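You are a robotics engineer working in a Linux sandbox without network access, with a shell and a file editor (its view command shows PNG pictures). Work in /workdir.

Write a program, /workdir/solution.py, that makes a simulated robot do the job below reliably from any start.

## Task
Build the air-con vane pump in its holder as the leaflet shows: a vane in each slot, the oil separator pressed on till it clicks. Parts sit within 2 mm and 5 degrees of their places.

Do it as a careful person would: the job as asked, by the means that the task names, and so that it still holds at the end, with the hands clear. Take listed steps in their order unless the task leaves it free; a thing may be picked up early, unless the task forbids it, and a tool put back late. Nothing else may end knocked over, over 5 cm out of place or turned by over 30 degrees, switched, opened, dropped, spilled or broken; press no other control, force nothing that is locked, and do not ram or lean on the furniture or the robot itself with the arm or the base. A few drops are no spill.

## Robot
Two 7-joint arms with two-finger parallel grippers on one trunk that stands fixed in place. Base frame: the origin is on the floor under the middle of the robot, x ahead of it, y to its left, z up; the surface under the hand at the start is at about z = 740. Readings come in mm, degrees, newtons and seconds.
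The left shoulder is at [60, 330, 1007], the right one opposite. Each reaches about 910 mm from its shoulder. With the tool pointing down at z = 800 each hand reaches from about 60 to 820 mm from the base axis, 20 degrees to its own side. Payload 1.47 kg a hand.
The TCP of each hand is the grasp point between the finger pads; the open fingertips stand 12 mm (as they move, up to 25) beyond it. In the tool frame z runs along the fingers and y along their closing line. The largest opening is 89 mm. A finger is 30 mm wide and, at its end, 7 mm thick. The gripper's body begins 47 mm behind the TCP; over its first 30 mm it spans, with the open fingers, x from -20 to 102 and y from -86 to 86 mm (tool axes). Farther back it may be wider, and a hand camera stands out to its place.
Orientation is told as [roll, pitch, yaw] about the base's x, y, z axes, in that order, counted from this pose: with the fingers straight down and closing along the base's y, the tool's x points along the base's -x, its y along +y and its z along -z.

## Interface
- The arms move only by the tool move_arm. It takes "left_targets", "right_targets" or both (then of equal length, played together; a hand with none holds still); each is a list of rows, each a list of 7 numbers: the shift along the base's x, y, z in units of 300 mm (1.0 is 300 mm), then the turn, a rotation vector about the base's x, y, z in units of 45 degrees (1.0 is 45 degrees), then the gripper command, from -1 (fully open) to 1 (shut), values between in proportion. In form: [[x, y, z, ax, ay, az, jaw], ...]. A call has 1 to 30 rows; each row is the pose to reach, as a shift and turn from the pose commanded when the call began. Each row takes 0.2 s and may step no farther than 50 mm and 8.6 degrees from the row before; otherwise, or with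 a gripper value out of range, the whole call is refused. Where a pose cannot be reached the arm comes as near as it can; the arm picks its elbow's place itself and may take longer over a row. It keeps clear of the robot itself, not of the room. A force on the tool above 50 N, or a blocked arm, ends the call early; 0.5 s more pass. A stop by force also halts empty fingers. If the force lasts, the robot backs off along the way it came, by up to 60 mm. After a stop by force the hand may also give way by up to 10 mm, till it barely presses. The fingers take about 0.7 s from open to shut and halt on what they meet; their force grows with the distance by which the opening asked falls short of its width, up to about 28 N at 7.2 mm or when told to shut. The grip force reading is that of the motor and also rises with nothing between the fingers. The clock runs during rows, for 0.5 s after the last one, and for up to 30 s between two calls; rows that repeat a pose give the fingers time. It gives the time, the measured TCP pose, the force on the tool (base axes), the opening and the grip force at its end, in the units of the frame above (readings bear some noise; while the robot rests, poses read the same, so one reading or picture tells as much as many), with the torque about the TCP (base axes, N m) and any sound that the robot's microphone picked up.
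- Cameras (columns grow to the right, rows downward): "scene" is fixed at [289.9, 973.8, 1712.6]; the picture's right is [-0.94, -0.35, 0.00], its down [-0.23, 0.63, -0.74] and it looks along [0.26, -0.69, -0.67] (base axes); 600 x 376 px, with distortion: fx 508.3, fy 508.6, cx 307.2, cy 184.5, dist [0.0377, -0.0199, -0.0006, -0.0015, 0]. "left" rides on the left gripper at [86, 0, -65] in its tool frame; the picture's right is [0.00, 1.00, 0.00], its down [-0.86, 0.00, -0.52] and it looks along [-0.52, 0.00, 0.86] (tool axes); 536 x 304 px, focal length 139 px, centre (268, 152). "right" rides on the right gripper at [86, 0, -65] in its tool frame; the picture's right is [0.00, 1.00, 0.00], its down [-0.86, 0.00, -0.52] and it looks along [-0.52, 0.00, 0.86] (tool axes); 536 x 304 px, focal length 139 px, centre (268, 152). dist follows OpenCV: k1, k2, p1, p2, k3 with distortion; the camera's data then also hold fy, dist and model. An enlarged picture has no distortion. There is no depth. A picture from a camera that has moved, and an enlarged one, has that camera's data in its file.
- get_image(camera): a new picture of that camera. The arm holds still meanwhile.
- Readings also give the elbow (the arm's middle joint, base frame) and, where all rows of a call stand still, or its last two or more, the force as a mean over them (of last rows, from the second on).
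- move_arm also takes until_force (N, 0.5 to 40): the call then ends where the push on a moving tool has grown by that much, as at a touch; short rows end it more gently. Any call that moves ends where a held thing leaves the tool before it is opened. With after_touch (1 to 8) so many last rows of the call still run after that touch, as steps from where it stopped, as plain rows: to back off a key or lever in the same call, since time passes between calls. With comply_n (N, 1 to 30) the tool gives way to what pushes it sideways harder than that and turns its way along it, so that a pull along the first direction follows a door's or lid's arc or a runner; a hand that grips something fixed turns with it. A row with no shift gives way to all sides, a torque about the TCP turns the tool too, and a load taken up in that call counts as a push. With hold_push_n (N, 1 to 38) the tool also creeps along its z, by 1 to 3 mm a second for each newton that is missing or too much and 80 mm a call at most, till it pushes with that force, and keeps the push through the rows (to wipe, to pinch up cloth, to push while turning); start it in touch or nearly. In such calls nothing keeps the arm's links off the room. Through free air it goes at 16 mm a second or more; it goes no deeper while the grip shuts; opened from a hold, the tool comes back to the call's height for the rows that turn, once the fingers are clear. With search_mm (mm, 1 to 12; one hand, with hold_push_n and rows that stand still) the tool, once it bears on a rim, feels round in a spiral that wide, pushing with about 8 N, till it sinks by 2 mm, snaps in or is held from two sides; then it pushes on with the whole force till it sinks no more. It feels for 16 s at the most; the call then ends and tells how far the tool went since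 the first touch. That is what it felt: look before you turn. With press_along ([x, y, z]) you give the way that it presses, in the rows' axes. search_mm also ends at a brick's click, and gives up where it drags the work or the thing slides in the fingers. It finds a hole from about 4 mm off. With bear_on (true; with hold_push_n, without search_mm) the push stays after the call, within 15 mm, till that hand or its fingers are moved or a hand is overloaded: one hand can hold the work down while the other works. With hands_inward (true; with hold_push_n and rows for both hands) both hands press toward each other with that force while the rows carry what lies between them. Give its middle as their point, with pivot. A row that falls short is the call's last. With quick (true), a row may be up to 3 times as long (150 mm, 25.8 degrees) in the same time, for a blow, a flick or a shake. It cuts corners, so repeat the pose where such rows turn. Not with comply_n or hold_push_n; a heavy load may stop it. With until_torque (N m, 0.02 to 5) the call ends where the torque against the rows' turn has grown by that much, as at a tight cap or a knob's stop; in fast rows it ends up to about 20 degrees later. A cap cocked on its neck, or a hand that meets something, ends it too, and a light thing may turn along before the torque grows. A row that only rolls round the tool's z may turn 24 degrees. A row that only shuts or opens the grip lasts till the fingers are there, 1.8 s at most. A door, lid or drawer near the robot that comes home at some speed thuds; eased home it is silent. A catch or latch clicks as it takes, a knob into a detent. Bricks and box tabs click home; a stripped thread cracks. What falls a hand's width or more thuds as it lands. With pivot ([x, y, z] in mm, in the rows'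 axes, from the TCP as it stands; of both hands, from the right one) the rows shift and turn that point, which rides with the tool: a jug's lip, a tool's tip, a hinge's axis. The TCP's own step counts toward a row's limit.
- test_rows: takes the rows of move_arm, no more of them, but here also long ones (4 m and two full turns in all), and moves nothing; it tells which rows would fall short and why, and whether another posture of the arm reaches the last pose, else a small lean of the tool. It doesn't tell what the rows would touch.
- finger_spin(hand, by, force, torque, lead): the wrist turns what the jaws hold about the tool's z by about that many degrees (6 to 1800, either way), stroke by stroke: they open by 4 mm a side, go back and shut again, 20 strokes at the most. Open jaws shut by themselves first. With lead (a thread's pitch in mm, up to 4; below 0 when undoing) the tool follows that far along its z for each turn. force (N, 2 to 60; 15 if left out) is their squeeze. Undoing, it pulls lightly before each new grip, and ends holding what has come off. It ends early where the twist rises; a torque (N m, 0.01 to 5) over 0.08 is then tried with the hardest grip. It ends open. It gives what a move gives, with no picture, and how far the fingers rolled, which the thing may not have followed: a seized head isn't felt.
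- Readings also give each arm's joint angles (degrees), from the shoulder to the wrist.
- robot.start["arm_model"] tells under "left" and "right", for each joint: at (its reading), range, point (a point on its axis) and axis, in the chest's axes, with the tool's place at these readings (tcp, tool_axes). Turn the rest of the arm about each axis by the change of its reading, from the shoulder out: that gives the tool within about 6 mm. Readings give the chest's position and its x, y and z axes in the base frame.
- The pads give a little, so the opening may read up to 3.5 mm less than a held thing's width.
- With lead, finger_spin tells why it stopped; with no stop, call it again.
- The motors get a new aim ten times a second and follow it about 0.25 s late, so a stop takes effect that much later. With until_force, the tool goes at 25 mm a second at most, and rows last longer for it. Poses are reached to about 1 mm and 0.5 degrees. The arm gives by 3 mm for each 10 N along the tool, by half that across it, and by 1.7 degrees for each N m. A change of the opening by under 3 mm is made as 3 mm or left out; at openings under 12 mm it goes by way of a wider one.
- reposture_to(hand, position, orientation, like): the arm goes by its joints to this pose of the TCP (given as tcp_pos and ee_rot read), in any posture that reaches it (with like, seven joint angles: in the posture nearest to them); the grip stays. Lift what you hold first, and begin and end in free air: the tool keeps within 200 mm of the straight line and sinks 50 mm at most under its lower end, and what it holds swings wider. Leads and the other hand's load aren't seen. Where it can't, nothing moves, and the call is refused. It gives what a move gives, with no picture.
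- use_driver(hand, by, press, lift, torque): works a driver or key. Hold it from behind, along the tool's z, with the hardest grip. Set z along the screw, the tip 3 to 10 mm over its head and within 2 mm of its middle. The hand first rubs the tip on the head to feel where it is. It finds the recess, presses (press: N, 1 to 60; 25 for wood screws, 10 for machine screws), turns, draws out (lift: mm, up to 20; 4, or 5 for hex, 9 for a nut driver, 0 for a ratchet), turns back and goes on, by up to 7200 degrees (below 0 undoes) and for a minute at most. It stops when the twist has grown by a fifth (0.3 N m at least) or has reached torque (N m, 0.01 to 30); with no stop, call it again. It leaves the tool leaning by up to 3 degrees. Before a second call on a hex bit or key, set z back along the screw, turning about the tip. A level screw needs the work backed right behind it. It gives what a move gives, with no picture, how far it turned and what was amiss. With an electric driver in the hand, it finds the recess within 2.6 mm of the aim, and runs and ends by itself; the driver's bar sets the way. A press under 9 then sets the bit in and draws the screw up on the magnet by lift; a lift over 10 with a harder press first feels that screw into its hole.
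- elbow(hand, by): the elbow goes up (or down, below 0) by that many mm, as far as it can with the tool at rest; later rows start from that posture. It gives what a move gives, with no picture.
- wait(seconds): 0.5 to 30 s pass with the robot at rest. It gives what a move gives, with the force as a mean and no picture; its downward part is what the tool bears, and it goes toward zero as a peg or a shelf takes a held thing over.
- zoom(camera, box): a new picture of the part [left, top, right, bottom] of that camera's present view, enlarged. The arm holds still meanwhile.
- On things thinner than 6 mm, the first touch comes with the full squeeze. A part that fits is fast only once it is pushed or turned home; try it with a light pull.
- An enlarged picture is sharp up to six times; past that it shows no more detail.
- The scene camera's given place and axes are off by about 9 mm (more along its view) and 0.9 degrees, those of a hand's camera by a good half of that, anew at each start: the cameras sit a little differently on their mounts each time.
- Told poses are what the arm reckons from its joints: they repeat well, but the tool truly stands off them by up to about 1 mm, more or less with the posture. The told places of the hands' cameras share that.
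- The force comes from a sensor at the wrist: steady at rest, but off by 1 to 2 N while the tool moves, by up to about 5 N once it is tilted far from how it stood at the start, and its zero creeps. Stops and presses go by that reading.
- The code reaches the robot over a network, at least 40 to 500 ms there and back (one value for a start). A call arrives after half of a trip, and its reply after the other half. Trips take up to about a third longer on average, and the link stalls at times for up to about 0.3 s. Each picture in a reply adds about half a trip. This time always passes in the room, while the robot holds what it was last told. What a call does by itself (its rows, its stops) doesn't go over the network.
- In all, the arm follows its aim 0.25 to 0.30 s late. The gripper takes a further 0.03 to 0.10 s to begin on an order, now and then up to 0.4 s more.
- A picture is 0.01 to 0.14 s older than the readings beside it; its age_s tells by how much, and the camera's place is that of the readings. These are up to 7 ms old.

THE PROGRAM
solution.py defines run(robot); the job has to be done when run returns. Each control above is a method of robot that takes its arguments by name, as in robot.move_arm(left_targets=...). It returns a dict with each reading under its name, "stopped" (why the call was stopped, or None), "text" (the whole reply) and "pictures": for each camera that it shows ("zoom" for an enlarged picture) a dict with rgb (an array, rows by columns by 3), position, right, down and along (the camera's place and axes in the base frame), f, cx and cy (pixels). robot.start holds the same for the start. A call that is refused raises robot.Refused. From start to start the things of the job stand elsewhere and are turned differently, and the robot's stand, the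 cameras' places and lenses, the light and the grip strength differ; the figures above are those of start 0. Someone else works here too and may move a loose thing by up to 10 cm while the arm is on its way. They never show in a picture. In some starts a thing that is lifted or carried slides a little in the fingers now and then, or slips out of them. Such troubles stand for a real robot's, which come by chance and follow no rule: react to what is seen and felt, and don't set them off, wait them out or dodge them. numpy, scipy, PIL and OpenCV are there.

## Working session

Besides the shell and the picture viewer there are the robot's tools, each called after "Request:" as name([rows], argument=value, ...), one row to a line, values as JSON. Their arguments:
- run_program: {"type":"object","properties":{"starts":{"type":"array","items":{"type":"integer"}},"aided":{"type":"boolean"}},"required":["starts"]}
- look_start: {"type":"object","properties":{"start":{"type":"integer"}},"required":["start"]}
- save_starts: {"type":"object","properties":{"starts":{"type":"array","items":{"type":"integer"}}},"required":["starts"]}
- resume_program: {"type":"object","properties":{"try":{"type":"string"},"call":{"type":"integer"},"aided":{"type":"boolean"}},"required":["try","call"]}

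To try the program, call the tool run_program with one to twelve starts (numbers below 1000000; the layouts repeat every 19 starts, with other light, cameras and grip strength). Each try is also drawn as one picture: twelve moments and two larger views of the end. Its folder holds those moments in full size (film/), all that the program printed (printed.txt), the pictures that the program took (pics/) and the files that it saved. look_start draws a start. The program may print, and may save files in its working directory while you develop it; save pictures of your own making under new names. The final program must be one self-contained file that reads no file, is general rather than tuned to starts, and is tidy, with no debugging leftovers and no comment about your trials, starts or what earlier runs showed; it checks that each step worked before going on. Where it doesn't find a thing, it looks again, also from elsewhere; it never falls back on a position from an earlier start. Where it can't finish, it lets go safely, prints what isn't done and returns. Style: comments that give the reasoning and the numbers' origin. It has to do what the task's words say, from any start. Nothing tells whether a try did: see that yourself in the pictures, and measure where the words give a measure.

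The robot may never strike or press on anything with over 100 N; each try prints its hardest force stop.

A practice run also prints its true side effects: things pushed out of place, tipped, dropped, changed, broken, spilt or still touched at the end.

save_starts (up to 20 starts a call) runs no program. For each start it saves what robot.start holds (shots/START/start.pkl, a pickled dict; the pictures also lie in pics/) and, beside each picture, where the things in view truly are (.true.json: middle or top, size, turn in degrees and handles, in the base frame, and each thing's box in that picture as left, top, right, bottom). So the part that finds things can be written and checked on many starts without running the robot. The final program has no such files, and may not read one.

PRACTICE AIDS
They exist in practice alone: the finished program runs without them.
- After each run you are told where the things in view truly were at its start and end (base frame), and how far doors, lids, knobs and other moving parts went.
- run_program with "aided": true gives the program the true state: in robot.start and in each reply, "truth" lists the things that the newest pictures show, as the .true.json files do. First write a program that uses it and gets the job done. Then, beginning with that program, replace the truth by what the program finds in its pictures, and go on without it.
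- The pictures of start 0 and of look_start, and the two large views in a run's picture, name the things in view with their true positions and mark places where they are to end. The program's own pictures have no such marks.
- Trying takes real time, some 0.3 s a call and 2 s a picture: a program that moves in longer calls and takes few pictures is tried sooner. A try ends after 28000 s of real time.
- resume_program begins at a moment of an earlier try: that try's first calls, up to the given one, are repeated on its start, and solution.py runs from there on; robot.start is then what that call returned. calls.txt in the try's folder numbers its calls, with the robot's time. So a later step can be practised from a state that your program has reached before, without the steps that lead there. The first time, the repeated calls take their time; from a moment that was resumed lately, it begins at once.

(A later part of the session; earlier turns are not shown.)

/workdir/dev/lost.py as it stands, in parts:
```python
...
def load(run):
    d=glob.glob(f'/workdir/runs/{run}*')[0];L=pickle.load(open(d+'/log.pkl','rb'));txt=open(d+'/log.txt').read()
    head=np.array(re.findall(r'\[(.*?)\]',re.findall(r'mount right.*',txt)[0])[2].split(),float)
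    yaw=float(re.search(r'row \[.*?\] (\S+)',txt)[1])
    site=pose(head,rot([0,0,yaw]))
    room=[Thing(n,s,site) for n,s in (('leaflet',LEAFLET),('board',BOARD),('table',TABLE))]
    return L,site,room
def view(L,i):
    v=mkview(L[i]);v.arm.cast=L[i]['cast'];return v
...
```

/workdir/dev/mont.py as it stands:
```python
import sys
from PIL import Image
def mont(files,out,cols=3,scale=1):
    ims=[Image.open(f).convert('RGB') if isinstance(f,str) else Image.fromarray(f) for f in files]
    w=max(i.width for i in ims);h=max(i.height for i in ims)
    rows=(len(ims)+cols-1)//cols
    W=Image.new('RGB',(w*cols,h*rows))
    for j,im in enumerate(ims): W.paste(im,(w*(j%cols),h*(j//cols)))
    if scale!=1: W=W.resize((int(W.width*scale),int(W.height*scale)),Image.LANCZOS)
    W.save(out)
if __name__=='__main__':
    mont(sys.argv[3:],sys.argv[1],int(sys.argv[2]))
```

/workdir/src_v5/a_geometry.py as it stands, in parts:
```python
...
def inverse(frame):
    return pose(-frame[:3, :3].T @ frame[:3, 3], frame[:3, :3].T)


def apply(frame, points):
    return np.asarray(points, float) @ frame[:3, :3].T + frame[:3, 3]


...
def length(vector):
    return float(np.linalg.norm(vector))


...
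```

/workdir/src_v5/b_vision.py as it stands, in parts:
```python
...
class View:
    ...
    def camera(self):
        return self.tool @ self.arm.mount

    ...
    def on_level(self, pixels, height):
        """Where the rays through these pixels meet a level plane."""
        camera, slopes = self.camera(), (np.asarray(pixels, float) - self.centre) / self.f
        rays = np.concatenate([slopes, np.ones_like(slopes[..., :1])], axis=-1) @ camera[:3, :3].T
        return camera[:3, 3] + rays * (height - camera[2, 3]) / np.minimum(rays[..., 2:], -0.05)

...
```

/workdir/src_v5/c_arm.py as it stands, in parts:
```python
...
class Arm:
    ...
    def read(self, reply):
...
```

```bash
cd /workdir && ls runs | tail -12; cat dev/lost.py dev/novel.py dev/novel3.py dev/t97.py dev/raw.py dev/show.py dev/log.sh dev/rec2.py; ls runs/027_start123
```

```text
026_start15
026_start2
026_start3
026_start9
027_start119
027_start120
027_start121
027_start122
027_start123
027_start124
027_start97
027_start98
"""offline: wide views of searches with the things known then"""
exec(open('/workdir/dev/off.py').read())
import re,time
def load(run):
    d=glob.glob(f'/workdir/runs/{run}*')[0];L=pickle.load(open(d+'/log.pkl','rb'));txt=open(d+'/log.txt').read()
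    head=np.array(re.findall(r'\[(.*?)\]',re.findall(r'mount right.*',txt)[0])[2].split(),float)
    yaw=float(re.search(r'row \[.*?\] (\S+)',txt)[1])
    site=pose(head,rot([0,0,yaw]))
    room=[Thing(n,s,site) for n,s in (('leaflet',LEAFLET),('board',BOARD),('table',TABLE))]
    return L,site,room
def view(L,i):
    v=mkview(L[i]);v.arm.cast=L[i]['cast'];return v
def known(L,i,k=-1):
    return [Thing(n,globals()[n],p) for n,p in L[i]['fits'][k]['others']]
def wides(L,a,b): return [i for i in range(a,b+1) if abs(L[i]['pic']['f']-209)<2]
CASES={'021_start97':(30,202,PIN,(596,176,779)),'021_start88':(31,103,PIN,(595.5,126.3,779)),
       '021_start83':(116,203,VANE,(574,-276,770)),'021_start96':(103,198,VANE,(682,6,770)),'021_start98':(78,110,VANE,(623,39,836))}
def specks(v,size=11,k=0.14):
    tone=(v.tone*40).astype(np.uint8)
    c=np.abs(v.tone-cv2.medianBlur(np.clip((v.tone-3)*90,0,255).astype(np.uint8),size)/90-3).max(axis=2)
    return c
if __name__=='__main__':
    ims=[]
    for run,(a,b,shape,p) in CASES.items():
        L,site,room=load(run);things=known(L,a,1)
        for i in wides(L,a,b)[:4]:
            v=view(L,i);c=specks(v)
            kn=ndimage.binary_dilation(v.outline([*things,room[0],gripper(v.tool,v.gap)]),iterations=3)
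            im=np.dstack([np.clip(c*600,0,255)]*3).astype(np.uint8);im[kn]=im[kn]//3+[0,0,60]
            im[(c>0.14)&~kn]=[255,0,0]
            cv2.circle(im,tuple(v.project(np.array(p,float)).astype(int)),18,(0,255,0),1)
            cv2.putText(im,f'{run[-2:]}:{i} {v.grain:.3f}',(4,16),0,.55,(255,255,0),2);ims.append(im)
    mont(ims,'/workdir/dev/a.png',4,0.8)
exec(open('/workdir/dev/lost.py').read().split("if __name__")[0])
from scipy.spatial import cKDTree
TRUE={88:[39,40,41],96:[43],99:[40,41,42],102:[35,36,37],105:[33,34,35,38,39,40],106:[39,40,41]}
FALSE={88:[31,32,33,34,35,36],96:[35,36,37,38,39,40],97:[33,34,70,71,75,76,77,80,81,82,83,39,47,48,49],98:[54,55,56,76,77,100,101,102,104,106,107,109]}
def feats(view,thing,others,room):
    to=inverse(view.camera())
    edges=visible_edges(view,thing,others)
    if not len(edges): return [0]*5
    pix,nor=edge_normals(view,to@thing.pose,edges)
    w=np.linalg.norm(view.project(apply(thing.pose,edges[:,:3]+edges[:,3:]))-pix,axis=1); w/=w.max()
    kp,kn=[],[]
    for o in others+room[1:2]:
        e=o.shape.edges(apply(inverse(o.pose),view.camera()[:3,3]))
        e=np.vstack([np.c_[e[:,:3]+s*e[:,3:],e[:,3:]] for s in (-1,-.5,0,.5,1)])
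        p,n=edge_normals(view,to@o.pose,e); ok=view.inside(p)
        e=e[ok]
        if not len(e): continue
        vis=~hidden(view.camera()[:3,3],apply(o.pose,e[:,:3]),[*others])
        kp.append(p[ok][vis]);kn.append(n[ok][vis])
    old=np.zeros(len(edges),bool)
    if kp:
        kp,kn=np.vstack(kp),np.vstack(kn)
        old=((np.linalg.norm(pix[:,None]-kp,axis=2)<5)&(np.abs(nor@kn.T)>0.9)).any(axis=1)
    out=[]
    c=0
    for reach in (1,3):
        off,cl=view.nearest_edges(pix,nor,reach); c=c+cl*(np.abs(off)<reach)/2
    # plain strength of slope across the edge
    steps=np.arange(-2,2.1,.5)
    wh=(pix[:,None]+steps[None,:,None]*nor[:,None]).astype(np.float32)
    sl=sum(cv2.remap(view.slopes[k],wh[...,0],wh[...,1],cv2.INTER_LINEAR)*nor[:,None,k,None] for k in (0,1))
    sl=np.linalg.norm(sl,axis=2).max(axis=1); s=sl**2/(sl**2+(4*view.grain)**2)
    return [c.mean(),(c*w).sum()/w.sum(),(c*w*~old).sum()/w.sum(),(s*w).sum()/w.sum(),(s*w*~old).sum()/w.sum()]
for name,D in (('TRUE',TRUE),('FALSE',FALSE)):
    print(name)
    for s,ids in D.items():
        L,site,room=load(f'022_start{s}');txt=open(f'/workdir/runs/022_start{s}/log.txt').read()
        for i in ids:
            v=view(L,i);fits=[f for f in L[i]['fits'] if f['before'][0][0]=='PIN']
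            m=re.search(rf" v{i}\] patch \[.*?\] \d+ \([\d.]+ \[(.*?)\]",txt)
            if m:
                p=np.array(m[1].split(),float); f=min(fits,key=lambda f:length(apply(f['after'],PIN.middle)-p))
            else: f=fits[-1]
            others=[Thing(n,globals()[n],p) for n,p in f['others']]
            print(s,i,'patch' if m else 'meas ',np.array(feats(v,Thing('',PIN,f['after']),others,room)))
s=open('/workdir/dev/novel.py').read()
a=s.index('def feats');b=s.index("for name,D in")
exec(s[:a]+'''def feats(view,thing,others,room):
    t0=time.time()
    return [agreement([view],thing,others),pin_flanks(view,thing,others),time.time()-t0]
'''+s[b:])
exec(open('/workdir/dev/lost.py').read().split("if __name__")[0])
for run,i in (('022_start97',39),('022_start97',47),('022_start97',80),('022_start98',91),('022_start98',76),('022_start102',35),('022_start105',33),('022_start106',39)):
    L,site,room=load(run);txt=open(f'/workdir/runs/{run}/log.txt').read()
    p=np.array(re.search(rf" v{i}\] patch \[(.*?)\]",txt)[1].split(),float)
    v=view(L,i);t0=time.time();m,fr=recognise(v,v.project(p),PIN,known(L,i),room)
    print(run,i,m,None if fr is None else (apply(fr,PIN.middle),tilt_of(fr)),time.time()-t0)
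exec(open('/workdir/dev/off.py').read())
ims=[]
for a in sys.argv[1:]:
    r,i=a.split(':'); L=pickle.load(open(glob.glob(f'/workdir/runs/{r}*')[0]+'/log.pkl','rb'))
    for k in i.split(','):
        im=L[int(k)]['pic']['rgb'].copy(); cv2.putText(im,r[-2:]+':'+k,(4,16),0,.55,(255,255,0),2); ims.append(im)
mont(ims,'/workdir/dev/a.png',3,1)
"""show.py run_dir v1 v2 ... : overlays of the last fit(s) of those views -> dev/a.png"""
exec(open('/workdir/dev/off.py').read())
d=glob.glob(f'/workdir/runs/{sys.argv[1]}*')[0]
L=pickle.load(open(d+'/log.pkl','rb'))
ids=[];raw=False;cols=4;k=1
for a in sys.argv[2:]:
    if a=='raw': raw=True
    elif a[0]=='c': cols=int(a[1:])
    elif a[0]=='k': k=int(a[1:])
    elif '-' in a: ids+=range(int(a.split('-')[0]),int(a.split('-')[1])+1)
    else: ids.append(int(a))
ims=[]
for i in ids:
    if i>=len(L): break
    e=L[i];v=mkview(e);im=cv2.resize(v.rgb,None,fx=k,fy=k,interpolation=cv2.INTER_CUBIC)
    if not raw:
        last={}
        for f in e['fits']:
            n=f['before'][0][0]
            if n not in last or len(e['fits'])<8 or f['share']>last[n]['share']: last[n]=f
        if len(e['fits'])>=8: last={0:max(last.values(),key=lambda f:f['share'])}
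        for f,c in zip(last.values(),[(0,255,0),(0,200,255),(255,255,0),(255,0,255)]):
            mv=f['after']@inverse(f['before'][0][1])
            ts=[Thing('',globals()[n],mv@p) for n,p in f['before']];os_=[Thing('',globals()[n],p) for n,p in f['others']]
            for t in ts:
                ed=visible_edges(v,t,[*ts,*os_])
                for p in v.project(apply(t.pose,ed[:,:3])):
                    cv2.circle(im,tuple(np.round((p+.5)*k*16-8).astype(int)),10,c,-1,cv2.LINE_AA,4)
    cv2.putText(im,str(i),(4,16),0,.55,(255,255,0),2);ims.append(im)
mont(ims,'/workdir/dev/a.png',cols,min(1,1700/(536*k*cols)))
#!/bin/bash
# log.sh RUN [pattern]: troubles and odd lines
for d in /workdir/runs/$1*; do echo "== $(basename $d)"; grep -E "${2:-TROUBLE|   #|Traceback|end;|passing|offered}" $d/log.txt | cut -c1-${3:-200}; done
"""re-run recognise on all logged accepted patch views"""
exec(open('/workdir/dev/lost.py').read().split("if __name__")[0])
SH={'cyl':CYLINDER,'rot':ROTOR,'rea':PLATE,'oil':SEPARATOR,'van':VANE,'dow':PIN}
for d in sorted(glob.glob(f'/workdir/runs/{sys.argv[1]}*')):
    run=d.split('/')[-1];txt=open(d+'/log.txt').read()
    L,site,room=load(run);out=[]
    for m in re.finditer(r" v(\d+)\] patch \[(.*?)\] (\d+) \(([\d.]+) \[(.*?)\] ([\d.]+) \['(...)",txt):
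        i=int(m[1]);old=float(m[4])
        if old<0.5: continue
        v=view(L,i);shape=SH[m[7]];things=known(L,i)
        t0=time.time();merit,fr=recognise(v,v.project(np.array(m[2].split(),float)),shape,things,room)
        dd=99 if fr is None else length(apply(fr,shape.middle)-np.array(m[5].split(),float))
        out.append(f'{m[7]}{i}:{merit-old:+.2f}/{dd:.0f}mm/{time.time()-t0:.0f}s'+('!!!' if dd>3 or merit<old-0.1 else ''))
    print(run,*out,flush=True)
calls.txt
film
film.png
joints.txt
log.pkl
log.txt
pics
printed.txt
solution.py
truth.pkl
```

```bash
cd /workdir && grep -n -v "^\S* \S* \S* \(press\|calib\|mount\|down\|inward\|pump\|rotor \[\)" runs/027_start123/log.txt | cut -c1-200 | sed -n '/DROP rotor/,$p' | head -150
```

```text
110:[459s c307 v55] DROP rotor 0.17 [101.8  176.37  61.6 ]
111:[460s c308 v55]    # move_arm heard: thud
112:[462s c309 v55] TROUBLE the rotor has slipped out of the fingers
113:[526s c349 v65] ends 0.52 0.55
114:[526s c349 v65] ends 0.59 0.42
115:[526s c349 v65] ends 0.53 0.45
116:[526s c349 v65] ends 0.11 0.00
117:[526s c349 v65] ends 0.35 0.26
118:[526s c349 v65] patch [557.95 -37.8  780.  ] 1 False
119:[555s c365 v69] patch [714.92 139.54 838.58] 8 (0.37 [693.93 137.76 878.57] 26.98 ['rotor'])
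120:[555s c365 v69] TROUBLE the rotor isn't to be seen
121:[684s c427 v79] ends 0.53 0.00
122:[684s c427 v79] ends 0.60 0.40
123:[684s c427 v79] ends 0.51 0.42
124:[684s c427 v79] ends 0.00 0.45
125:[684s c427 v79] ends 0.00 0.33
126:[684s c427 v79] patch [558.57 -34.58 780.  ] 1 False
127:[712s c443 v83] patch [714.92 139.54 838.58] 8 (0.41 [711.83 134.58 879.25] 27.20 ['rotor'])
128:[712s c443 v83] TROUBLE the rotor isn't to be seen
129:[814s c486 v93] ends 0.55 0.00
130:[814s c486 v93] ends 0.57 0.42
131:[814s c486 v93] ends 0.00 0.16
132:[814s c486 v93] ends 0.58 0.44
133:[814s c486 v93] ends 0.66 0.09
134:[814s c486 v93] patch [558.27 -28.18 780.  ] 1 False
135:[843s c502 v97] patch [714.92 139.54 838.58] 8 (0.39 [682.89 144.92 878.36] 28.18 ['rotor'])
136:[843s c502 v97] TROUBLE the rotor isn't to be seen
137:[941s c542 v107] ends 0.55 0.00
138:[941s c542 v107] ends 0.54 0.43
139:[941s c542 v107] ends 0.51 0.40
140:[941s c542 v107] ends 0.00 0.41
141:[941s c542 v107] ends 0.60 0.04
142:[941s c542 v107] patch [558.24 -32.81 780.  ] 1 False
143:[969s c558 v111] patch [714.92 139.54 838.58] 8 (0.39 [678.86 143.42 877.23] 27.89 ['rotor'])
144:[969s c558 v111] TROUBLE the rotor isn't to be seen
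145:[1066s c598 v121] ends 0.53 0.00
146:[1066s c598 v121] ends 0.53 0.44
147:[1066s c598 v121] ends 0.49 0.44
148:[1066s c598 v121] ends 0.00 0.08
149:[1066s c598 v121] ends 0.59 0.06
150:[1066s c598 v121] patch [558.32 -26.47 780.  ] 1 False
151:[1095s c614 v125] patch [714.92 139.54 838.58] 8 (0.39 [717.33 128.16 881.18] 11.38 ['rotor'])
152:[1095s c614 v125] TROUBLE the rotor isn't to be seen
153:[1194s c654 v135] ends 0.51 0.00
154:[1194s c654 v135] ends 0.57 0.40
155:[1194s c654 v135] ends 0.56 0.42
156:[1194s c654 v135] ends 0.00 0.44
157:[1194s c654 v135] ends 0.05 0.20
158:[1194s c654 v135] patch [558.4  -35.53 780.  ] 1 False
159:[1225s c670 v139] patch [714.92 139.54 838.58] 8 (0.36 [695.69 143.08 877.51] 27.56 ['rotor'])
160:[1225s c670 v139] TROUBLE the rotor isn't to be seen
161:[1307s c700 v147] ends 0.75 0.00
162:[1307s c700 v147] ends 0.33 0.00
163:[1307s c700 v147] patch [990.36 369.96 780.  ] 1 (0.11 [933.67 384.27 849.83] 90.00 ['rotor'])
164:[1327s c708 v147]    # move_arm the right forearm leant on something, up to 22 N stopped in row 4 (right hand): the arm was blocked; the commanded pose is now the measured one
165:[1327s c708 v147] search the right arm didn't get there: stopped in row 4 (right hand): the arm was blocked; the commanded pose is now the measured one
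166:[1328s c709 v147]    # reposture_to the right forearm leant on something, up to 13 N
167:[1330s c710 v147]    # reposture_to the right forearm leant on something, up to 7 N
168:[1341s c719 v149] ends 0.51 0.00
169:[1341s c719 v149] ends 0.67 0.43
170:[1341s c719 v149] ends 0.11 0.24
171:[1341s c719 v149] ends 0.08 0.24
172:[1341s c719 v149] ends 0.65 0.44
173:[1341s c719 v149] patch [558.17 -40.01 780.  ] 1 False
174:[1369s c733 v153] patch [714.92 139.54 838.58] 8 (0.32 [669.14 136.78 878.54] 28.55 ['rotor'])
175:[1369s c733 v153] TROUBLE the rotor isn't to be seen
176:[1447s c763 v161] patch [991.43 369.85 780.  ] 1 (0.11 [935.14 387.59 834.53] 18.40 ['rotor'])
177:[1477s c778 v164] ends 0.56 0.54
178:[1477s c778 v164] ends 0.49 0.42
179:[1477s c778 v164] ends 0.55 0.40
180:[1477s c778 v164] ends 0.00 0.05
181:[1477s c778 v164] ends 0.64 0.07
182:[1477s c778 v164] patch [558.23 -31.13 780.  ] 1 False
183:[1508s c794 v168] patch [714.92 139.54 838.58] 8 (0.37 [688.68 136.85 877.51] 28.97 ['rotor'])
184:[1508s c794 v168] TROUBLE the rotor isn't to be seen
185:[1612s c836 v178] ends 0.53 0.00
186:[1612s c836 v178] ends 0.55 0.45
187:[1612s c836 v178] ends 0.51 0.45
188:[1612s c836 v178] ends 0.00 0.02
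189:[1612s c836 v178] ends 0.49 0.10
190:[1612s c836 v178] patch [558.51 -28.31 780.  ] 1 False
191:[1642s c852 v182] patch [714.92 139.54 838.58] 8 (0.42 [712.44 131.08 878.16] 28.96 ['rotor'])
192:[1642s c852 v182] TROUBLE the rotor isn't to be seen
193:[1741s c892 v192] ends 0.54 0.00
194:[1741s c892 v192] ends 0.55 0.41
195:[1741s c892 v192] ends 0.55 0.42
196:[1741s c892 v192] ends 0.00 0.45
197:[1741s c892 v192] ends 0.04 0.22
198:[1741s c892 v192] patch [558.36 -35.38 780.  ] 1 False
199:[1768s c908 v196] patch [714.92 139.54 838.58] 8 (0.36 [698.09 128.32 878.08] 29.96 ['rotor'])
200:[1768s c908 v196] TROUBLE the rotor isn't to be seen
201:[1870s c951 v206] ends 0.52 0.00
202:[1870s c951 v206] ends 0.56 0.41
203:[1870s c951 v206] ends 0.56 0.44
204:[1870s c951 v206] ends 0.00 0.51
205:[1870s c951 v206] ends 0.07 0.20
206:[1870s c951 v206] patch [558.5  -34.18 780.  ] 1 False
207:[1900s c967 v210] patch [714.92 139.54 838.58] 8 (0.34 [696.94 128.28 877.61] 29.61 ['rotor'])
208:[1900s c967 v210] TROUBLE the rotor isn't to be seen
209:[1933s c968 v210] end; cpu 1000.44 elbow min y -360.80
```

```bash
cd /workdir && sed -n '/^700 /,/^712 /p' runs/027_start123/joints.txt; python3 dev/raw.py 027_start123:56,57,58,61,62,65,146,147,160
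```

```text
(no output)
```

View /workdir/dev/a.png

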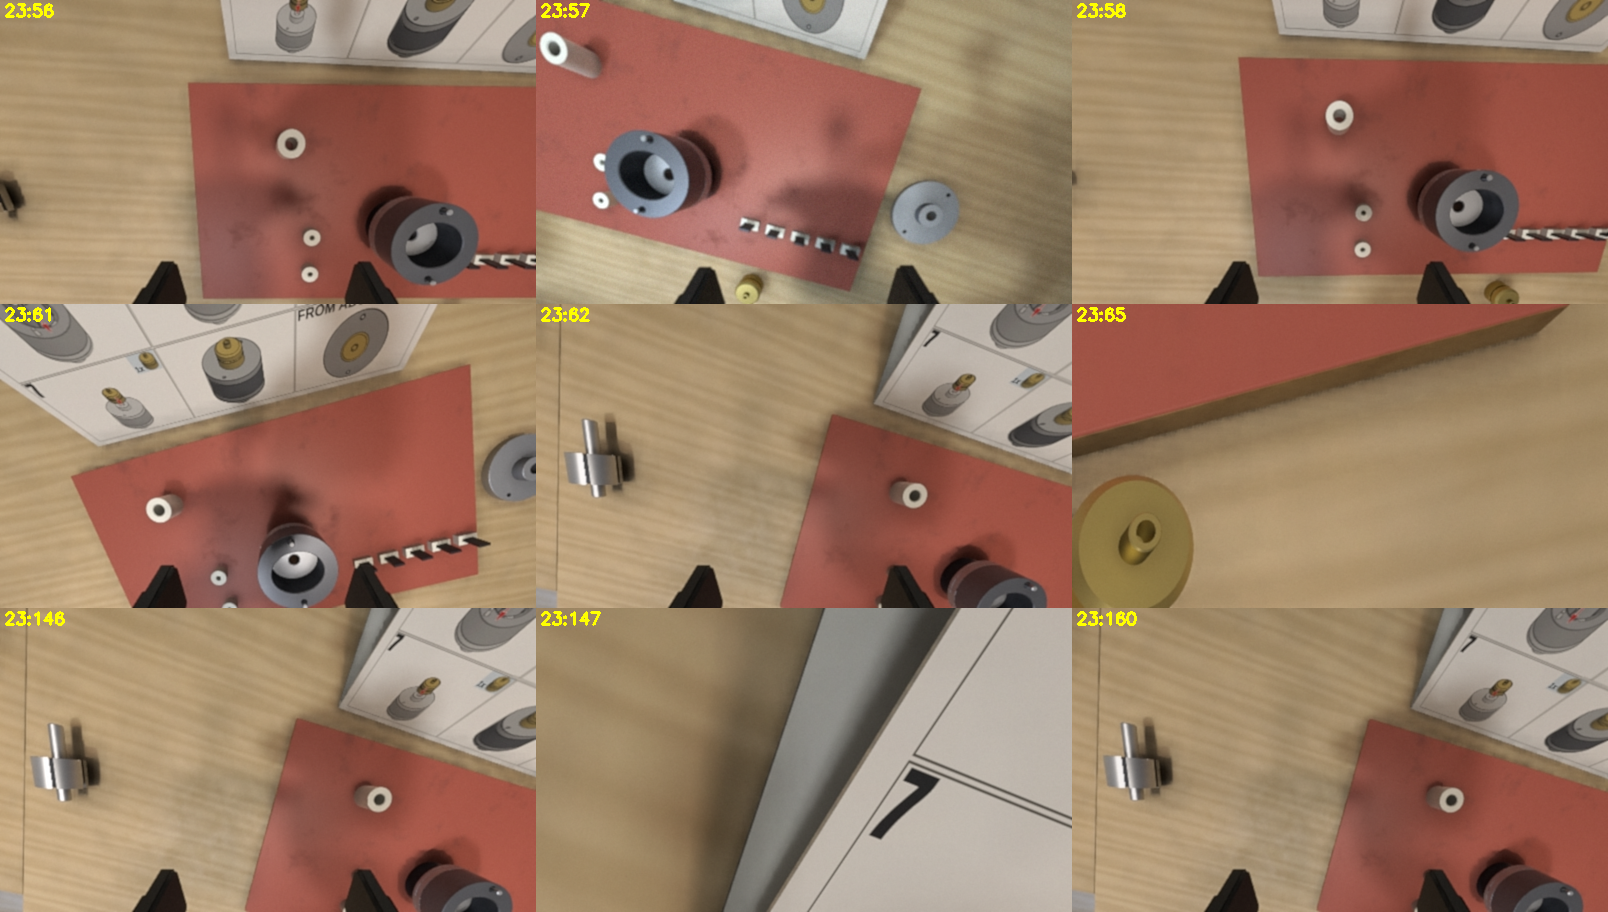

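View /workdir/runs/027_start123/film.png

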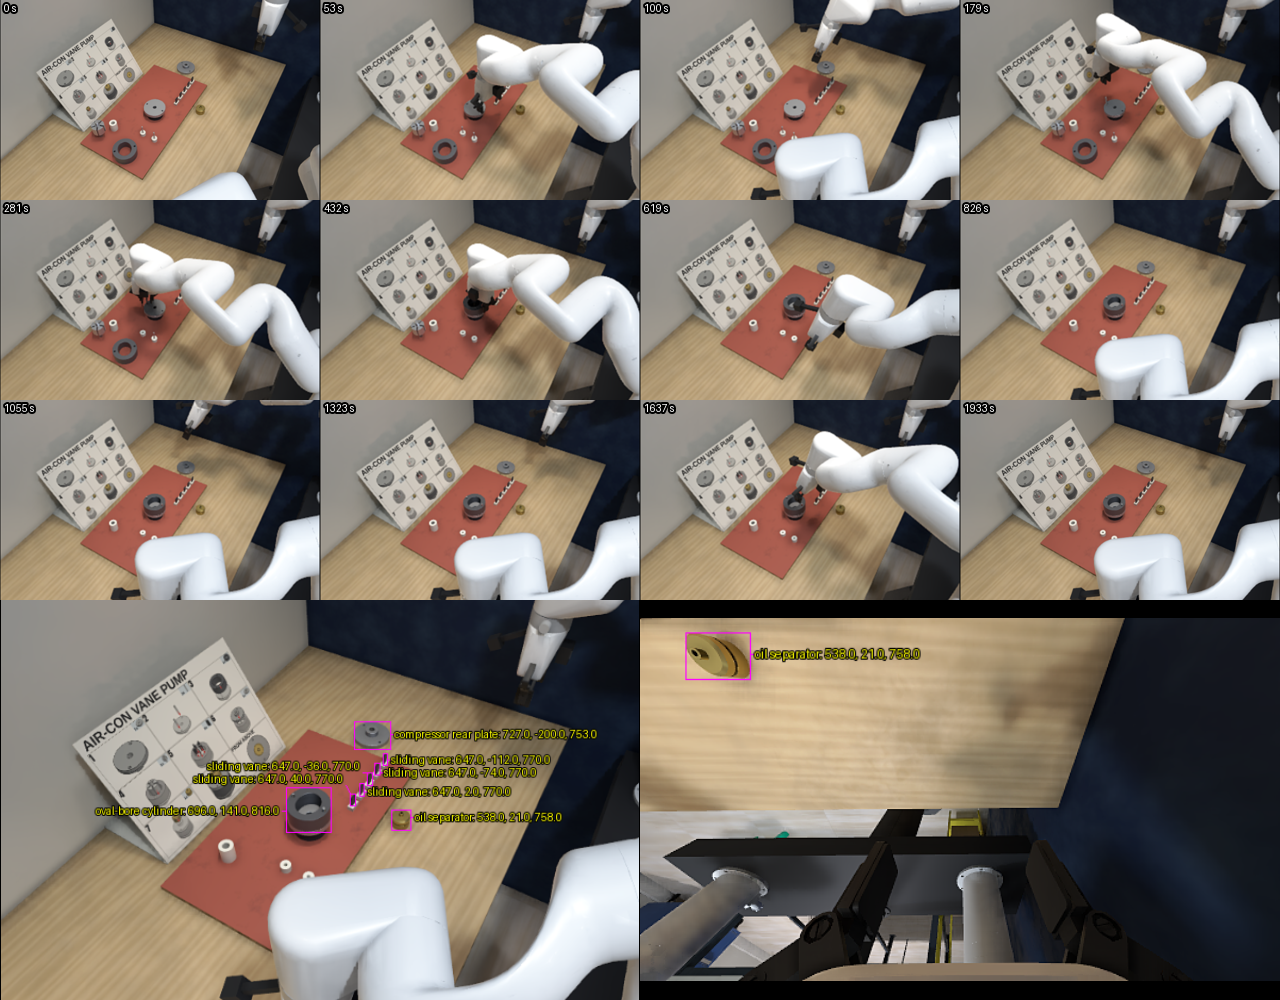

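```bash
cd /workdir && cat > dev/t123.py <<'E'
exec(open('/workdir/dev/lost.py').read().split("if __name__")[0])
L,site,room=load('027_start123')
print(site[:3,3])
v=view(L,62)
for px in ((57,162),(24,5),(22,290)):
    p=v.on_level(np.array(px,float),765 if px[0]==57 else 740);print(p,apply(inverse(site),p), length(p-v.camera()[:3,3])/(v.camera()[2,3]-740))
print(v.camera()[:3,3])
E
python3 dev/t123.py; head -3 runs/027_start123/joints.txt; grep -n "^70[0-9] \|^71[0-2] " runs/027_start123/joints.txt | head -20; tail -3 runs/027_start123/joints.txt; sed -n '700,714p' runs/027_start123/calls.txt | cut -c1-200
```

```text
[696.51 140.73 798.3 ]
[731.31 697.65 765.  ] [ 33.34 557.01 -33.3 ] 1.2437413239701405
[902.91 763.28 740.  ] [204.77 623.09 -58.3 ] 1.4713600778330937
[508.01 764.82 740.  ] [-190.13  623.6   -58.3 ] 1.7059335908207116
[ 795.5   445.24 1051.03]
1 reposture_to [309, 643, 1037] [-34, -16, -16, 121, -4, 74, 132] [26, 324, 1303] [383, -82, 1108] [33, -13, 4, 108, 1, 86, -143] [44, -336, 1304]
2 reposture_to [309, 643, 1037] [-34, -16, -16, 121, -4, 74, 132] [26, 324, 1303] [383, -82, 1108] [11, -15, 23, 108, 6, 86, -148] [29, -315, 1303]
3 reposture_to [309, 643, 1037] [-34, -16, -16, 121, -4, 74, 132] [26, 324, 1303] [383, -82, 1108] [6, -15, 27, 108, 7, 86, -149] [26, -310, 1302]
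555:701 move_arm [400, 560, 1000] [-11, -14, -21, 125, -5, 68, -10] [36, 344, 1303] [400, -279, 960] [137, 35, -135, 140, 26, 68, -14] [-15, -209, 1268]
556:702 reposture_to [400, 560, 1000] [-11, -13, -21, 125, -5, 68, -10] [36, 344, 1303] [401, -279, 960] [134, 37, -133, 140, 28, 69, -16] [-14, -198, 1263]
557:703 move_arm [400, 560, 1000] [-11, -13, -21, 125, -5, 68, -10] [36, 344, 1303] [556, -242, 961] [115, -3, -104, 120, -3, 51, 12] [117, -332, 1299]
558:704 reposture_to [400, 560, 1000] [-11, -13, -21, 125, -5, 68, -10] [36, 344, 1303] [556, -241, 961] [115, -3, -104, 120, -3, 51, 12] [117, -332, 1299]
559:705 reposture_to [400, 560, 1000] [-11, -13, -21, 125, -5, 68, -10] [36, 344, 1303] [556, -241, 961] [124, -2, -114, 120, -2, 51, 11] [116, -327, 1299]
560:706 reposture_to [400, 560, 1000] [-11, -13, -21, 125, -5, 68, -10] [36, 344, 1303] [556, -241, 962] [141, -1, -131, 120, -1, 51, 10] [116, -324, 1299]
561:707 reposture_to [400, 560, 1000] [-11, -13, -21, 125, -5, 68, -10] [36, 344, 1303] [556, -241, 962] [141, -1, -131, 120, -1, 51, 10] [116, -324, 1299]
562:708 move_arm [399, 560, 1001] [-11, -14, -21, 125, -5, 68, -10] [36, 344, 1303] [624, -224, 965] [146, -16, -132, 107, -16, 50, 21] [177, -361, 1279]
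563:709 reposture_to [399, 560, 1001] [-11, -14, -21, 125, -5, 68, -10] [36, 344, 1303] [625, -224, 965] [146, -16, -132, 107, -16, 50, 21] [177, -361, 1279]
564:710 reposture_to [400, 559, 1001] [-11, -14, -21, 125, -5, 68, -10] [36, 344, 1303] [624, -224, 964] [161, -13, -148, 107, -9, 49, 17] [172, -339, 1283]
565:711 move_arm [400, 559, 1001] [-11, -13, -21, 124, -5, 68, -10] [36, 344, 1303] [585, -234, 964] [146, -7, -135, 115, -6, 50, 14] [140, -338, 1294]
566:712 reposture_to [400, 559, 1001] [-11, -14, -21, 125, -5, 68, -10] [36, 344, 1303] [586, -234, 964] [152, -6, -140, 115, -5, 50, 14] [140, -335, 1294]
965 move_arm [611, 164, 991] [16, 20, 0, 87, 0, 73, 2] [204, 287, 1264] [400, -279, 960] [146, 31, -143, 141, 20, 66, -9] [-17, -241, 1280]
966 wait [611, 165, 992] [16, 20, 0, 87, 0, 73, 2] [204, 287, 1264] [400, -279, 960] [146, 31, -143, 141, 20, 66, -9] [-16, -241, 1281]
968 move_arm [400, 561, 1000] [-5, -14, -26, 124, -7, 68, -8] [33, 351, 1303] [400, -279, 960] [146, 31, -143, 141, 20, 66, -9] [-16, -241, 1281]
700 1307.5 s zoom
701 1318.0 s move_arm
702 1319.1 s reposture_to
703 1321.2 s move_arm
704 1322.2 s reposture_to
705 1323.4 s reposture_to
706 1324.8 s reposture_to
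707 1325.9 s reposture_to
708 1327.3 s move_arm
709 1328.5 s reposture_to
710 1329.7 s reposture_to
711 1331.0 s move_arm
712 1332.2 s reposture_to
713 1333.4 s move_arm
714 1335.1 s move_arm
```

```bash
cd /workdir && cat dev/off.py; cat > dev/elb2.py <<'E'
import glob,re,numpy as np
for d in sorted(glob.glob('/workdir/runs/02[2-7]_*')):
    try: txt=open(d+'/log.txt').read()
    except: continue
    m=re.findall(r'mount right.*',txt)
    if not m: continue
    head=np.array(re.findall(r'\[(.*?)\]',m[0])[2].split(),float)
    rows=[eval('['+l.split(' ',2)[2].replace('] [','],[')+']') for l in open(d+'/joints.txt')]
    e=np.array([r[5] for r in rows]);j=np.array([r[4] for r in rows]);jl=np.array([r[1] for r in rows])
    k=e[:,1].argmin()
    print(d[-12:],int(head[1]),'room',int(e[k,1]-(head[1]-570)-90),'at',k,j[k],'j1 range R',j[:,0].min(),j[:,0].max(),'L',jl[:,0].min(),jl[:,0].max())
E
python3 dev/elb2.py | sort -k4 -n | head -40; python3 - <<'E'
import pickle
s=pickle.load(open('/workdir/shots/9/start.pkl','rb'));print(s['arm_model']['right']['range'])
E
```

```text
"""offline helpers"""
import glob,json,pickle,sys,numpy as np,cv2
sys.path.insert(0,'/workdir/dev')
from mont import mont
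np.set_printoptions(precision=2,suppress=True,linewidth=200)
src=''.join(open(f).read() for f in sorted(glob.glob('/workdir/src/*.py')))
open('/tmp/sol.py','w').write(src)
exec(compile(src,'/tmp/sol.py','exec'))
class FA: pass
def mkview(e,mount=None):
    a=FA();a.gap=e['gap'];a.tool=e['tool'] if 'tool' in e else pose(e['p'],e['R']);a.mount=mount if mount is not None else e.get('mount',NOMINAL_MOUNT);a.side=e['side']
    return View(e['pic'],a)
def truth(start):
    T={}
    for f in glob.glob(f'/workdir/shots/{start%19}/pics/*.true.json'):
        for t in json.load(open(f))['things']: T[t['name']]=t
    return T
HEADS={1:(697,90),4:(697,90)}
def head_of(start):
    T=truth(start)
    if 'compressor front head' in T: return np.array(T['compressor front head']['centre'][:2])
    return np.array(HEADS[start%19],float)
def draw(view,things,k=2,others=(),img=None):
    im=cv2.resize(view.rgb if img is None else img,None,fx=k,fy=k,interpolation=cv2.INTER_CUBIC)
    for t in things:
        e=visible_edges(view,t,[o for o in [*things,*others] if o is not t])
        for p in view.project(apply(t.pose,e[:,:3])):
            cv2.circle(im,tuple(np.round((p+.5)*k*16-8).astype(int)),12,(0,255,0),-1,cv2.LINE_AA,4)
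    return im
025_start109 -9 room -55 at 2 [ 117  -69  -66  101  -64  107 -133] j1 range R -58 117 L -33 55
027_start123 140 room -21 at 561 [ 146  -16 -132  107  -16   50   21] j1 range R -128 161 L -34 28
/027_start97 90 room -17 at 0 [  53  -26  -17  119   -7   86 -142] j1 range R -53 53 L -40 59
/022_start97 90 room -16 at 0 [  52  -26  -17  119   -7   86 -142] j1 range R -53 52 L -29 59
025_start115 90 room -12 at 0 [  49  -26  -14  118   -6   88 -144] j1 range R -55 49 L -16 74
/027_start98 39 room -8 at 0 [  58  -35  -21  120  -12   93 -141] j1 range R -49 58 L -29 43
/022_start98 39 room -6 at 0 [  57  -35  -21  120  -12   93 -141] j1 range R -49 57 L -14 43
027_start120 89 room -3 at 0 [  52  -24  -15  116   -6   86 -142] j1 range R -56 52 L -22 52
s/026_start2 91 room -3 at 0 [  47  -24  -12  120   -5   84 -144] j1 range R -55 50 L -60 76
/022_start99 90 room -2 at 0 [  46  -25  -11  122   -5   83 -144] j1 range R -57 46 L -34 42
s/026_start9 140 room 1 at 0 [  26  -17    8  115    2   82 -146] j1 range R -129 26 L -5 49
025_start118 90 room 3 at 0 [  35  -28   -5  122   -2   86 -149] j1 range R -51 37 L -14 44
025_start117 40 room 8 at 0 [  56  -31  -20  120  -10   90 -141] j1 range R -49 56 L -37 49
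025_start108 89 room 9 at 0 [  64  -16  -34  115   -9   79 -147] j1 range R -38 64 L -20 36
/026_start11 39 room 12 at 0 [  74  -26  -42  118  -17   82 -143] j1 range R -35 74 L 0 45
025_start111 90 room 14 at 0 [  45  -20  -10  112   -3   89 -144] j1 range R -57 47 L -20 38
025_start114 89 room 15 at 0 [  49  -20  -12  118   -4   81 -142] j1 range R -53 49 L -33 63
s/026_start1 90 room 15 at 0 [  50  -19  -13  118   -4   81 -142] j1 range R -52 50 L -31 33
025_start116 90 room 18 at 0 [  39  -19  -15  120   -5   79 -155] j1 range R -36 49 L -23 61
/022_start88 40 room 24 at 0 [  74  -23  -44  124  -16   74 -143] j1 range R -34 74 L -32 63
/026_start12 40 room 26 at 0 [  60  -24  -32  118  -13   83 -148] j1 range R -50 60 L -38 61
027_start119 -9 room 26 at 0 [  69  -34  -39  123  -21   85 -143] j1 range R -49 69 L -32 45
022_start105 40 room 27 at 0 [  76  -22  -44  117  -15   80 -143] j1 range R -32 76 L -42 51
025_start110 -9 room 28 at 0 [  69  -33  -40  123  -21   85 -143] j1 range R -48 69 L -33 49
027_start124 40 room 46 at 0 [  49  -24  -14  114   -6   89 -143] j1 range R -54 50 L -32 61
/022_start96 89 room 47 at 0 [  28  -17    6  118    2   79 -146] j1 range R -52 30 L -41 47
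025_start107 39 room 50 at 0 [  45  -24  -11  120   -4   84 -144] j1 range R -58 45 L -31 83
025_start112 90 room 54 at 0 [  26  -15    9  117    2   78 -145] j1 range R -53 52 L -20 77
s/026_start3 40 room 58 at 0 [  62  -17  -34  122  -10   72 -148] j1 range R -34 62 L -40 61
022_start106 41 room 67 at 0 [  47  -19  -11  111   -3   88 -143] j1 range R -54 50 L -37 46
022_start102 -60 room 71 at 0 [  75  -34  -44  110  -23   96 -146] j1 range R -49 75 L -30 53
027_start121 -59 room 72 at 0 [  69  -35  -39  121  -21   88 -143] j1 range R -48 69 L -34 53
025_start113 -59 room 73 at 0 [  70  -34  -40  122  -21   86 -143] j1 range R -49 70 L -18 43
027_start122 -59 room 82 at 0 [  63  -33  -37  129  -20   80 -146] j1 range R -49 63 L -42 46
/026_start14 -9 room 84 at 0 [  52  -26  -16  116   -7   90 -143] j1 range R -52 52 L -2 45
/026_start15 -10 room 156 at 57 [ -6  55  24  63 -24  55 -77] j1 range R -32 33 L -1 43
[[-175.0, 175.0], [-116.0, 118.0], [-175.0, 175.0], [-3.0, 181.0], [-175.0, 175.0], [-95.0, 178.0], [-175.0, 175.0]]
```

```bash
cd /workdir && head -12 runs/025_start109/joints.txt; grep -c leant runs/02*/log.txt | grep -v ":0"; cat > dev/elb2.py <<'E'
import glob,re,numpy as np
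for d in sorted(glob.glob('/workdir/runs/02[2-9]_*')+glob.glob('/workdir/runs/03*')):
    try: txt=open(d+'/log.txt').read()
    except: continue
    m=re.findall(r'mount right.*',txt)
    if not m: continue
    head=np.array(re.findall(r'\[(.*?)\]',m[0])[2].split(),float)
    rows=[eval('['+l.split(' ',2)[2].replace('] [','],[')+']') for l in open(d+'/joints.txt')][20:]
    e=np.array([r[5] for r in rows]);j=np.array([r[4] for r in rows]);jl=np.array([r[1] for r in rows])
    k=e[:,1].argmin()
    print(d[-12:],int(head[1]),'room',int(e[k,1]-(head[1]-570)-90),'at',k,j[k],'j1 range R',j[:,0].min(),j[:,0].max(),'L',jl[:,0].min(),jl[:,0].max())
E
python3 dev/elb2.py | sort -k4 -n | head -12
```

```text
1 reposture_to [443, 133, 1060] [53, -10, -24, 112, -4, 78, -149] [74, 347, 1304] [544, -304, 1019] [106, -40, -81, 104, -40, 85, -147] [161, -490, 1237]
2 reposture_to [443, 133, 1060] [53, -10, -24, 112, -4, 78, -149] [74, 347, 1304] [544, -304, 1019] [111, -55, -74, 103, -52, 95, -139] [191, -528, 1186]
3 reposture_to [443, 133, 1060] [53, -10, -24, 112, -4, 78, -149] [74, 347, 1304] [544, -303, 1018] [117, -69, -66, 101, -64, 107, -133] [225, -545, 1130]
4 reposture_to [443, 133, 1060] [53, -10, -24, 112, -4, 78, -149] [74, 347, 1304] [544, -302, 1018] [110, -52, -75, 103, -50, 93, -141] [185, -523, 1196]
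5 reposture_to [443, 133, 1060] [53, -10, -24, 112, -4, 78, -149] [74, 347, 1304] [544, -304, 1018] [106, -38, -82, 105, -38, 83, -149] [157, -483, 1243]
6 reposture_to [443, 133, 1060] [53, -10, -24, 112, -4, 78, -149] [74, 347, 1304] [544, -304, 1018] [102, -23, -87, 106, -24, 76, -159] [135, -430, 1277]
7 reposture_to [443, 133, 1060] [53, -10, -24, 112, -4, 78, -149] [74, 347, 1304] [544, -303, 1018] [102, -12, -93, 107, -12, 73, -168] [124, -380, 1293]
8 move_arm [443, 133, 1060] [53, -10, -24, 112, -4, 78, -149] [74, 347, 1304] [530, -301, 1013] [92, -14, -82, 110, -14, 72, -148] [114, -391, 1293]
9 reposture_to [443, 133, 1060] [53, -10, -24, 112, -4, 78, -149] [74, 347, 1304] [530, -301, 1014] [87, -8, -80, 110, -8, 71, -153] [110, -364, 1298]
10 reposture_to [443, 133, 1060] [53, -10, -24, 112, -4, 78, -149] [74, 347, 1304] [531, -302, 1013] [64, -2, -60, 111, -2, 70, -158] [107, -337, 1301]
11 reposture_to [443, 133, 1060] [53, -10, -24, 112, -4, 78, -149] [74, 347, 1304] [530, -302, 1014] [50, -2, -46, 111, -2, 70, -159] [106, -333, 1301]
12 reposture_to [443, 133, 1060] [53, -10, -24, 112, -4, 78, -149] [74, 347, 1304] [531, -302, 1014] [50, -2, -46, 111, -2, 70, -159] [106, -333, 1301]
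runs/027_start123/log.txt:3
027_start123 140 room -21 at 541 [ 146  -16 -132  107  -16   50   21] j1 range R -128 161 L -21 25
/022_start97 90 room 41 at 70 [ 13 -37  13 157  12  42   2] j1 range R -19 52 L -29 47
025_start118 90 room 43 at 385 [  -8   39   14   99   23   43 -103] j1 range R -11 37 L -14 44
025_start116 90 room 45 at 478 [  7 -25  -6 142  -3  63   3] j1 range R -16 49 L -23 57
s/026_start1 90 room 46 at 94 [  6 -25  -5 142  -2  63   2] j1 range R -12 30 L -15 33
/022_start99 90 room 49 at 546 [  4 -25  -4 142  -2  63   2] j1 range R -21 35 L -34 42
/022_start96 89 room 53 at 382 [  3 -25  -3 142  -1  63   1] j1 range R -17 30 L -37 47
025_start108 89 room 55 at 262 [  2 -25  -2 142  -1  63   1] j1 range R -26 51 L -20 36
025_start114 89 room 55 at 277 [-10  17  20 103  -9  43  14] j1 range R -16 35 L -33 49
027_start120 89 room 56 at 611 [  2 -25  -2 142   0  63   0] j1 range R -2 51 L -22 51
025_start112 90 room 57 at 33 [  1 -25  -1 142   0  63   0] j1 range R -16 52 L -20 44
/027_start97 90 room 59 at 35 [  0 -25   0 142   0  63   0] j1 range R -20 52 L -40 46
```

```bash
cd /workdir && awk '{print}' runs/027_start123/joints.txt | sed -n '255,560p' | awk 'NR%6==0' | cut -d']' -f1,4-6 | cut -c1-120
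```

```text
315 move_arm [400, 560, 1000] [400, -278, 960] [-47, -37, 48, 140, 28, 70, -16] [-14, -194, 1261
323 move_arm [491, 314, 960] [400, -278, 960] [-45, -36, 46, 140, 27, 69, -15] [-15, -203, 1265
331 move_arm [755, 162, 961] [400, -278, 960] [-44, -36, 46, 140, 26, 69, -15] [-14, -204, 1266
339 move_arm [400, 560, 1000] [556, -242, 962] [-87, -4, 96, 120, 6, 51, 6] [111, -302, 1299
346 wait [369, 177, 960] [400, -279, 959] [-47, -37, 48, 140, 29, 70, -17] [-14, -194, 1261
355 reposture_to [399, 560, 1000] [400, -279, 960] [-22, -28, 28, 141, 14, 64, -4] [-18, -271, 1288
363 move_arm [688, 175, 985] [400, -279, 960] [-21, -27, 27, 141, 13, 64, -3] [-17, -275, 1289
371 reposture_to [399, 560, 1000] [400, -279, 960] [-32, -30, 36, 141, 19, 66, -8] [-17, -246, 1282
377 move_arm [399, 560, 1000] [560, -147, 963] [-91, -16, 106, 114, 21, 53, -3] [113, -235, 1284
385 move_arm [492, 314, 961] [400, -279, 960] [-44, -36, 46, 140, 27, 69, -15] [-16, -203, 1265
393 move_arm [754, 161, 961] [400, -279, 960] [-44, -36, 45, 140, 27, 69, -15] [-16, -204, 1266
401 move_arm [400, 560, 1000] [556, -241, 961] [-72, 7, 84, 119, -8, 52, 16] [121, -351, 1297
407 reposture_to [400, 560, 1000] [556, -242, 961] [-32, 1, 42, 120, -1, 51, 10] [116, -323, 1299
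413 reposture_to [400, 560, 1000] [671, -214, 962] [27, 19, -19, 99, 9, 47, 5] [196, -279, 1267
420 move_arm [400, 560, 1000] [556, -240, 962] [94, 8, -86, 120, 11, 51, 2] [109, -281, 1296
428 move_arm [498, 490, 960] [400, -279, 960] [132, 38, -132, 140, 29, 70, -17] [-12, -191, 1260
435 wait [399, 560, 1000] [491, -252, 964] [146, 23, -138, 140, 24, 42, -8] [14, -256, 1292
444 move_arm [661, 132, 1015] [400, -280, 961] [147, 31, -144, 141, 19, 66, -8] [-19, -243, 1280
451 wait [400, 560, 1000] [688, -43, 963] [62, 44, -56, 78, 44, 60, -13] [205, -152, 1196
460 move_arm [400, 560, 1000] [400, -279, 960] [130, 39, -130, 140, 31, 72, -19] [-11, -181, 1255
467 wait [754, 161, 961] [400, -280, 959] [136, 35, -135, 140, 27, 69, -15] [-14, -206, 1267
475 wait [400, 560, 1000] [711, -204, 963] [51, 36, -53, 88, 37, 54, -10] [218, -202, 1224
482 move_arm [369, 177, 960] [400, -280, 960] [132, 38, -131, 140, 29, 70, -18] [-13, -188, 1258
491 reposture_to [399, 560, 1000] [400, -280, 960] [132, 38, -132, 140, 29, 70, -17] [-13, -192, 1260
498 wait [615, 166, 960] [400, -279, 961] [147, 31, -144, 141, 20, 66, -9] [-19, -242, 1280
507 move_arm [400, 560, 1000] [400, -279, 961] [147, 31, -144, 141, 20, 66, -9] [-19, -242, 1280
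514 wait [682, 295, 960] [400, -279, 960] [130, 40, -130, 140, 31, 71, -19] [-11, -181, 1255
522 wait [400, 560, 1000] [503, -73, 963] [129, 16, -102, 126, 25, 41, -18] [55, -243, 1292
531 move_arm [400, 560, 1000] [400, -278, 960] [135, 36, -134, 140, 28, 69, -15] [-15, -201, 1264
538 move_arm [369, 176, 960] [399, -279, 959] [132, 39, -131, 140, 30, 70, -18] [-14, -187, 1257
547 reposture_to [399, 559, 1000] [400, -280, 959] [132, 38, -132, 140, 29, 70, -17] [-14, -192, 1260
554 wait [615, 165, 960] [400, -279, 960] [147, 31, -143, 141, 20, 66, -8] [-17, -241, 1280
563 move_arm [400, 560, 1000] [400, -279, 960] [146, 31, -143, 141, 20, 66, -8] [-17, -241, 1280
570 wait [682, 295, 960] [400, -279, 960] [129, 40, -129, 140, 32, 72, -20] [-11, -176, 1252
578 wait [400, 560, 1000] [503, -73, 962] [129, 16, -102, 127, 26, 41, -19] [55, -241, 1291
587 move_arm [398, 560, 1000] [400, -280, 961] [134, 37, -134, 140, 28, 69, -16] [-16, -199, 1263
594 move_arm [369, 176, 960] [400, -278, 961] [131, 39, -131, 140, 30, 71, -18] [-13, -185, 1256
603 reposture_to [400, 559, 1000] [400, -280, 961] [132, 38, -132, 140, 29, 70, -17] [-14, -190, 1259
610 wait [614, 166, 960] [400, -279, 960] [146, 31, -143, 141, 20, 66, -9] [-18, -239, 1280
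619 move_arm [399, 560, 1000] [400, -279, 960] [146, 31, -143, 141, 20, 66, -9] [-18, -239, 1280
626 wait [682, 295, 960] [400, -280, 960] [129, 41, -130, 140, 32, 72, -19] [-12, -176, 1251
634 wait [400, 560, 1000] [503, -72, 963] [134, 11, -105, 126, 17, 40, -12] [68, -265, 1297
643 move_arm [400, 560, 1000] [400, -279, 959] [138, 34, -136, 140, 25, 68, -14] [-15, -215, 1271
650 move_arm [370, 177, 961] [400, -279, 960] [127, 42, -128, 140, 33, 72, -20] [-10, -170, 1248
659 reposture_to [399, 559, 1000] [400, -278, 961] [133, 38, -132, 140, 28, 70, -17] [-14, -194, 1261
666 wait [615, 166, 960] [400, -279, 960] [144, 32, -141, 141, 21, 66, -10] [-17, -234, 1278
675 move_arm [400, 560, 1000] [400, -279, 960] [144, 32, -141, 141, 21, 66, -10] [-17, -233, 1278
682 wait [682, 295, 960] [399, -279, 960] [127, 42, -128, 140, 33, 72, -21] [-12, -167, 1246
690 wait [400, 560, 1000] [504, -73, 962] [131, 12, -104, 126, 19, 40, -13] [66, -260, 1296
699 wait [733, 427, 960] [400, -279, 960] [137, 35, -135, 140, 26, 68, -14] [-15, -209, 1268
706 reposture_to [400, 560, 1000] [556, -241, 962] [141, -1, -131, 120, -1, 51, 10] [116, -324, 1299
```

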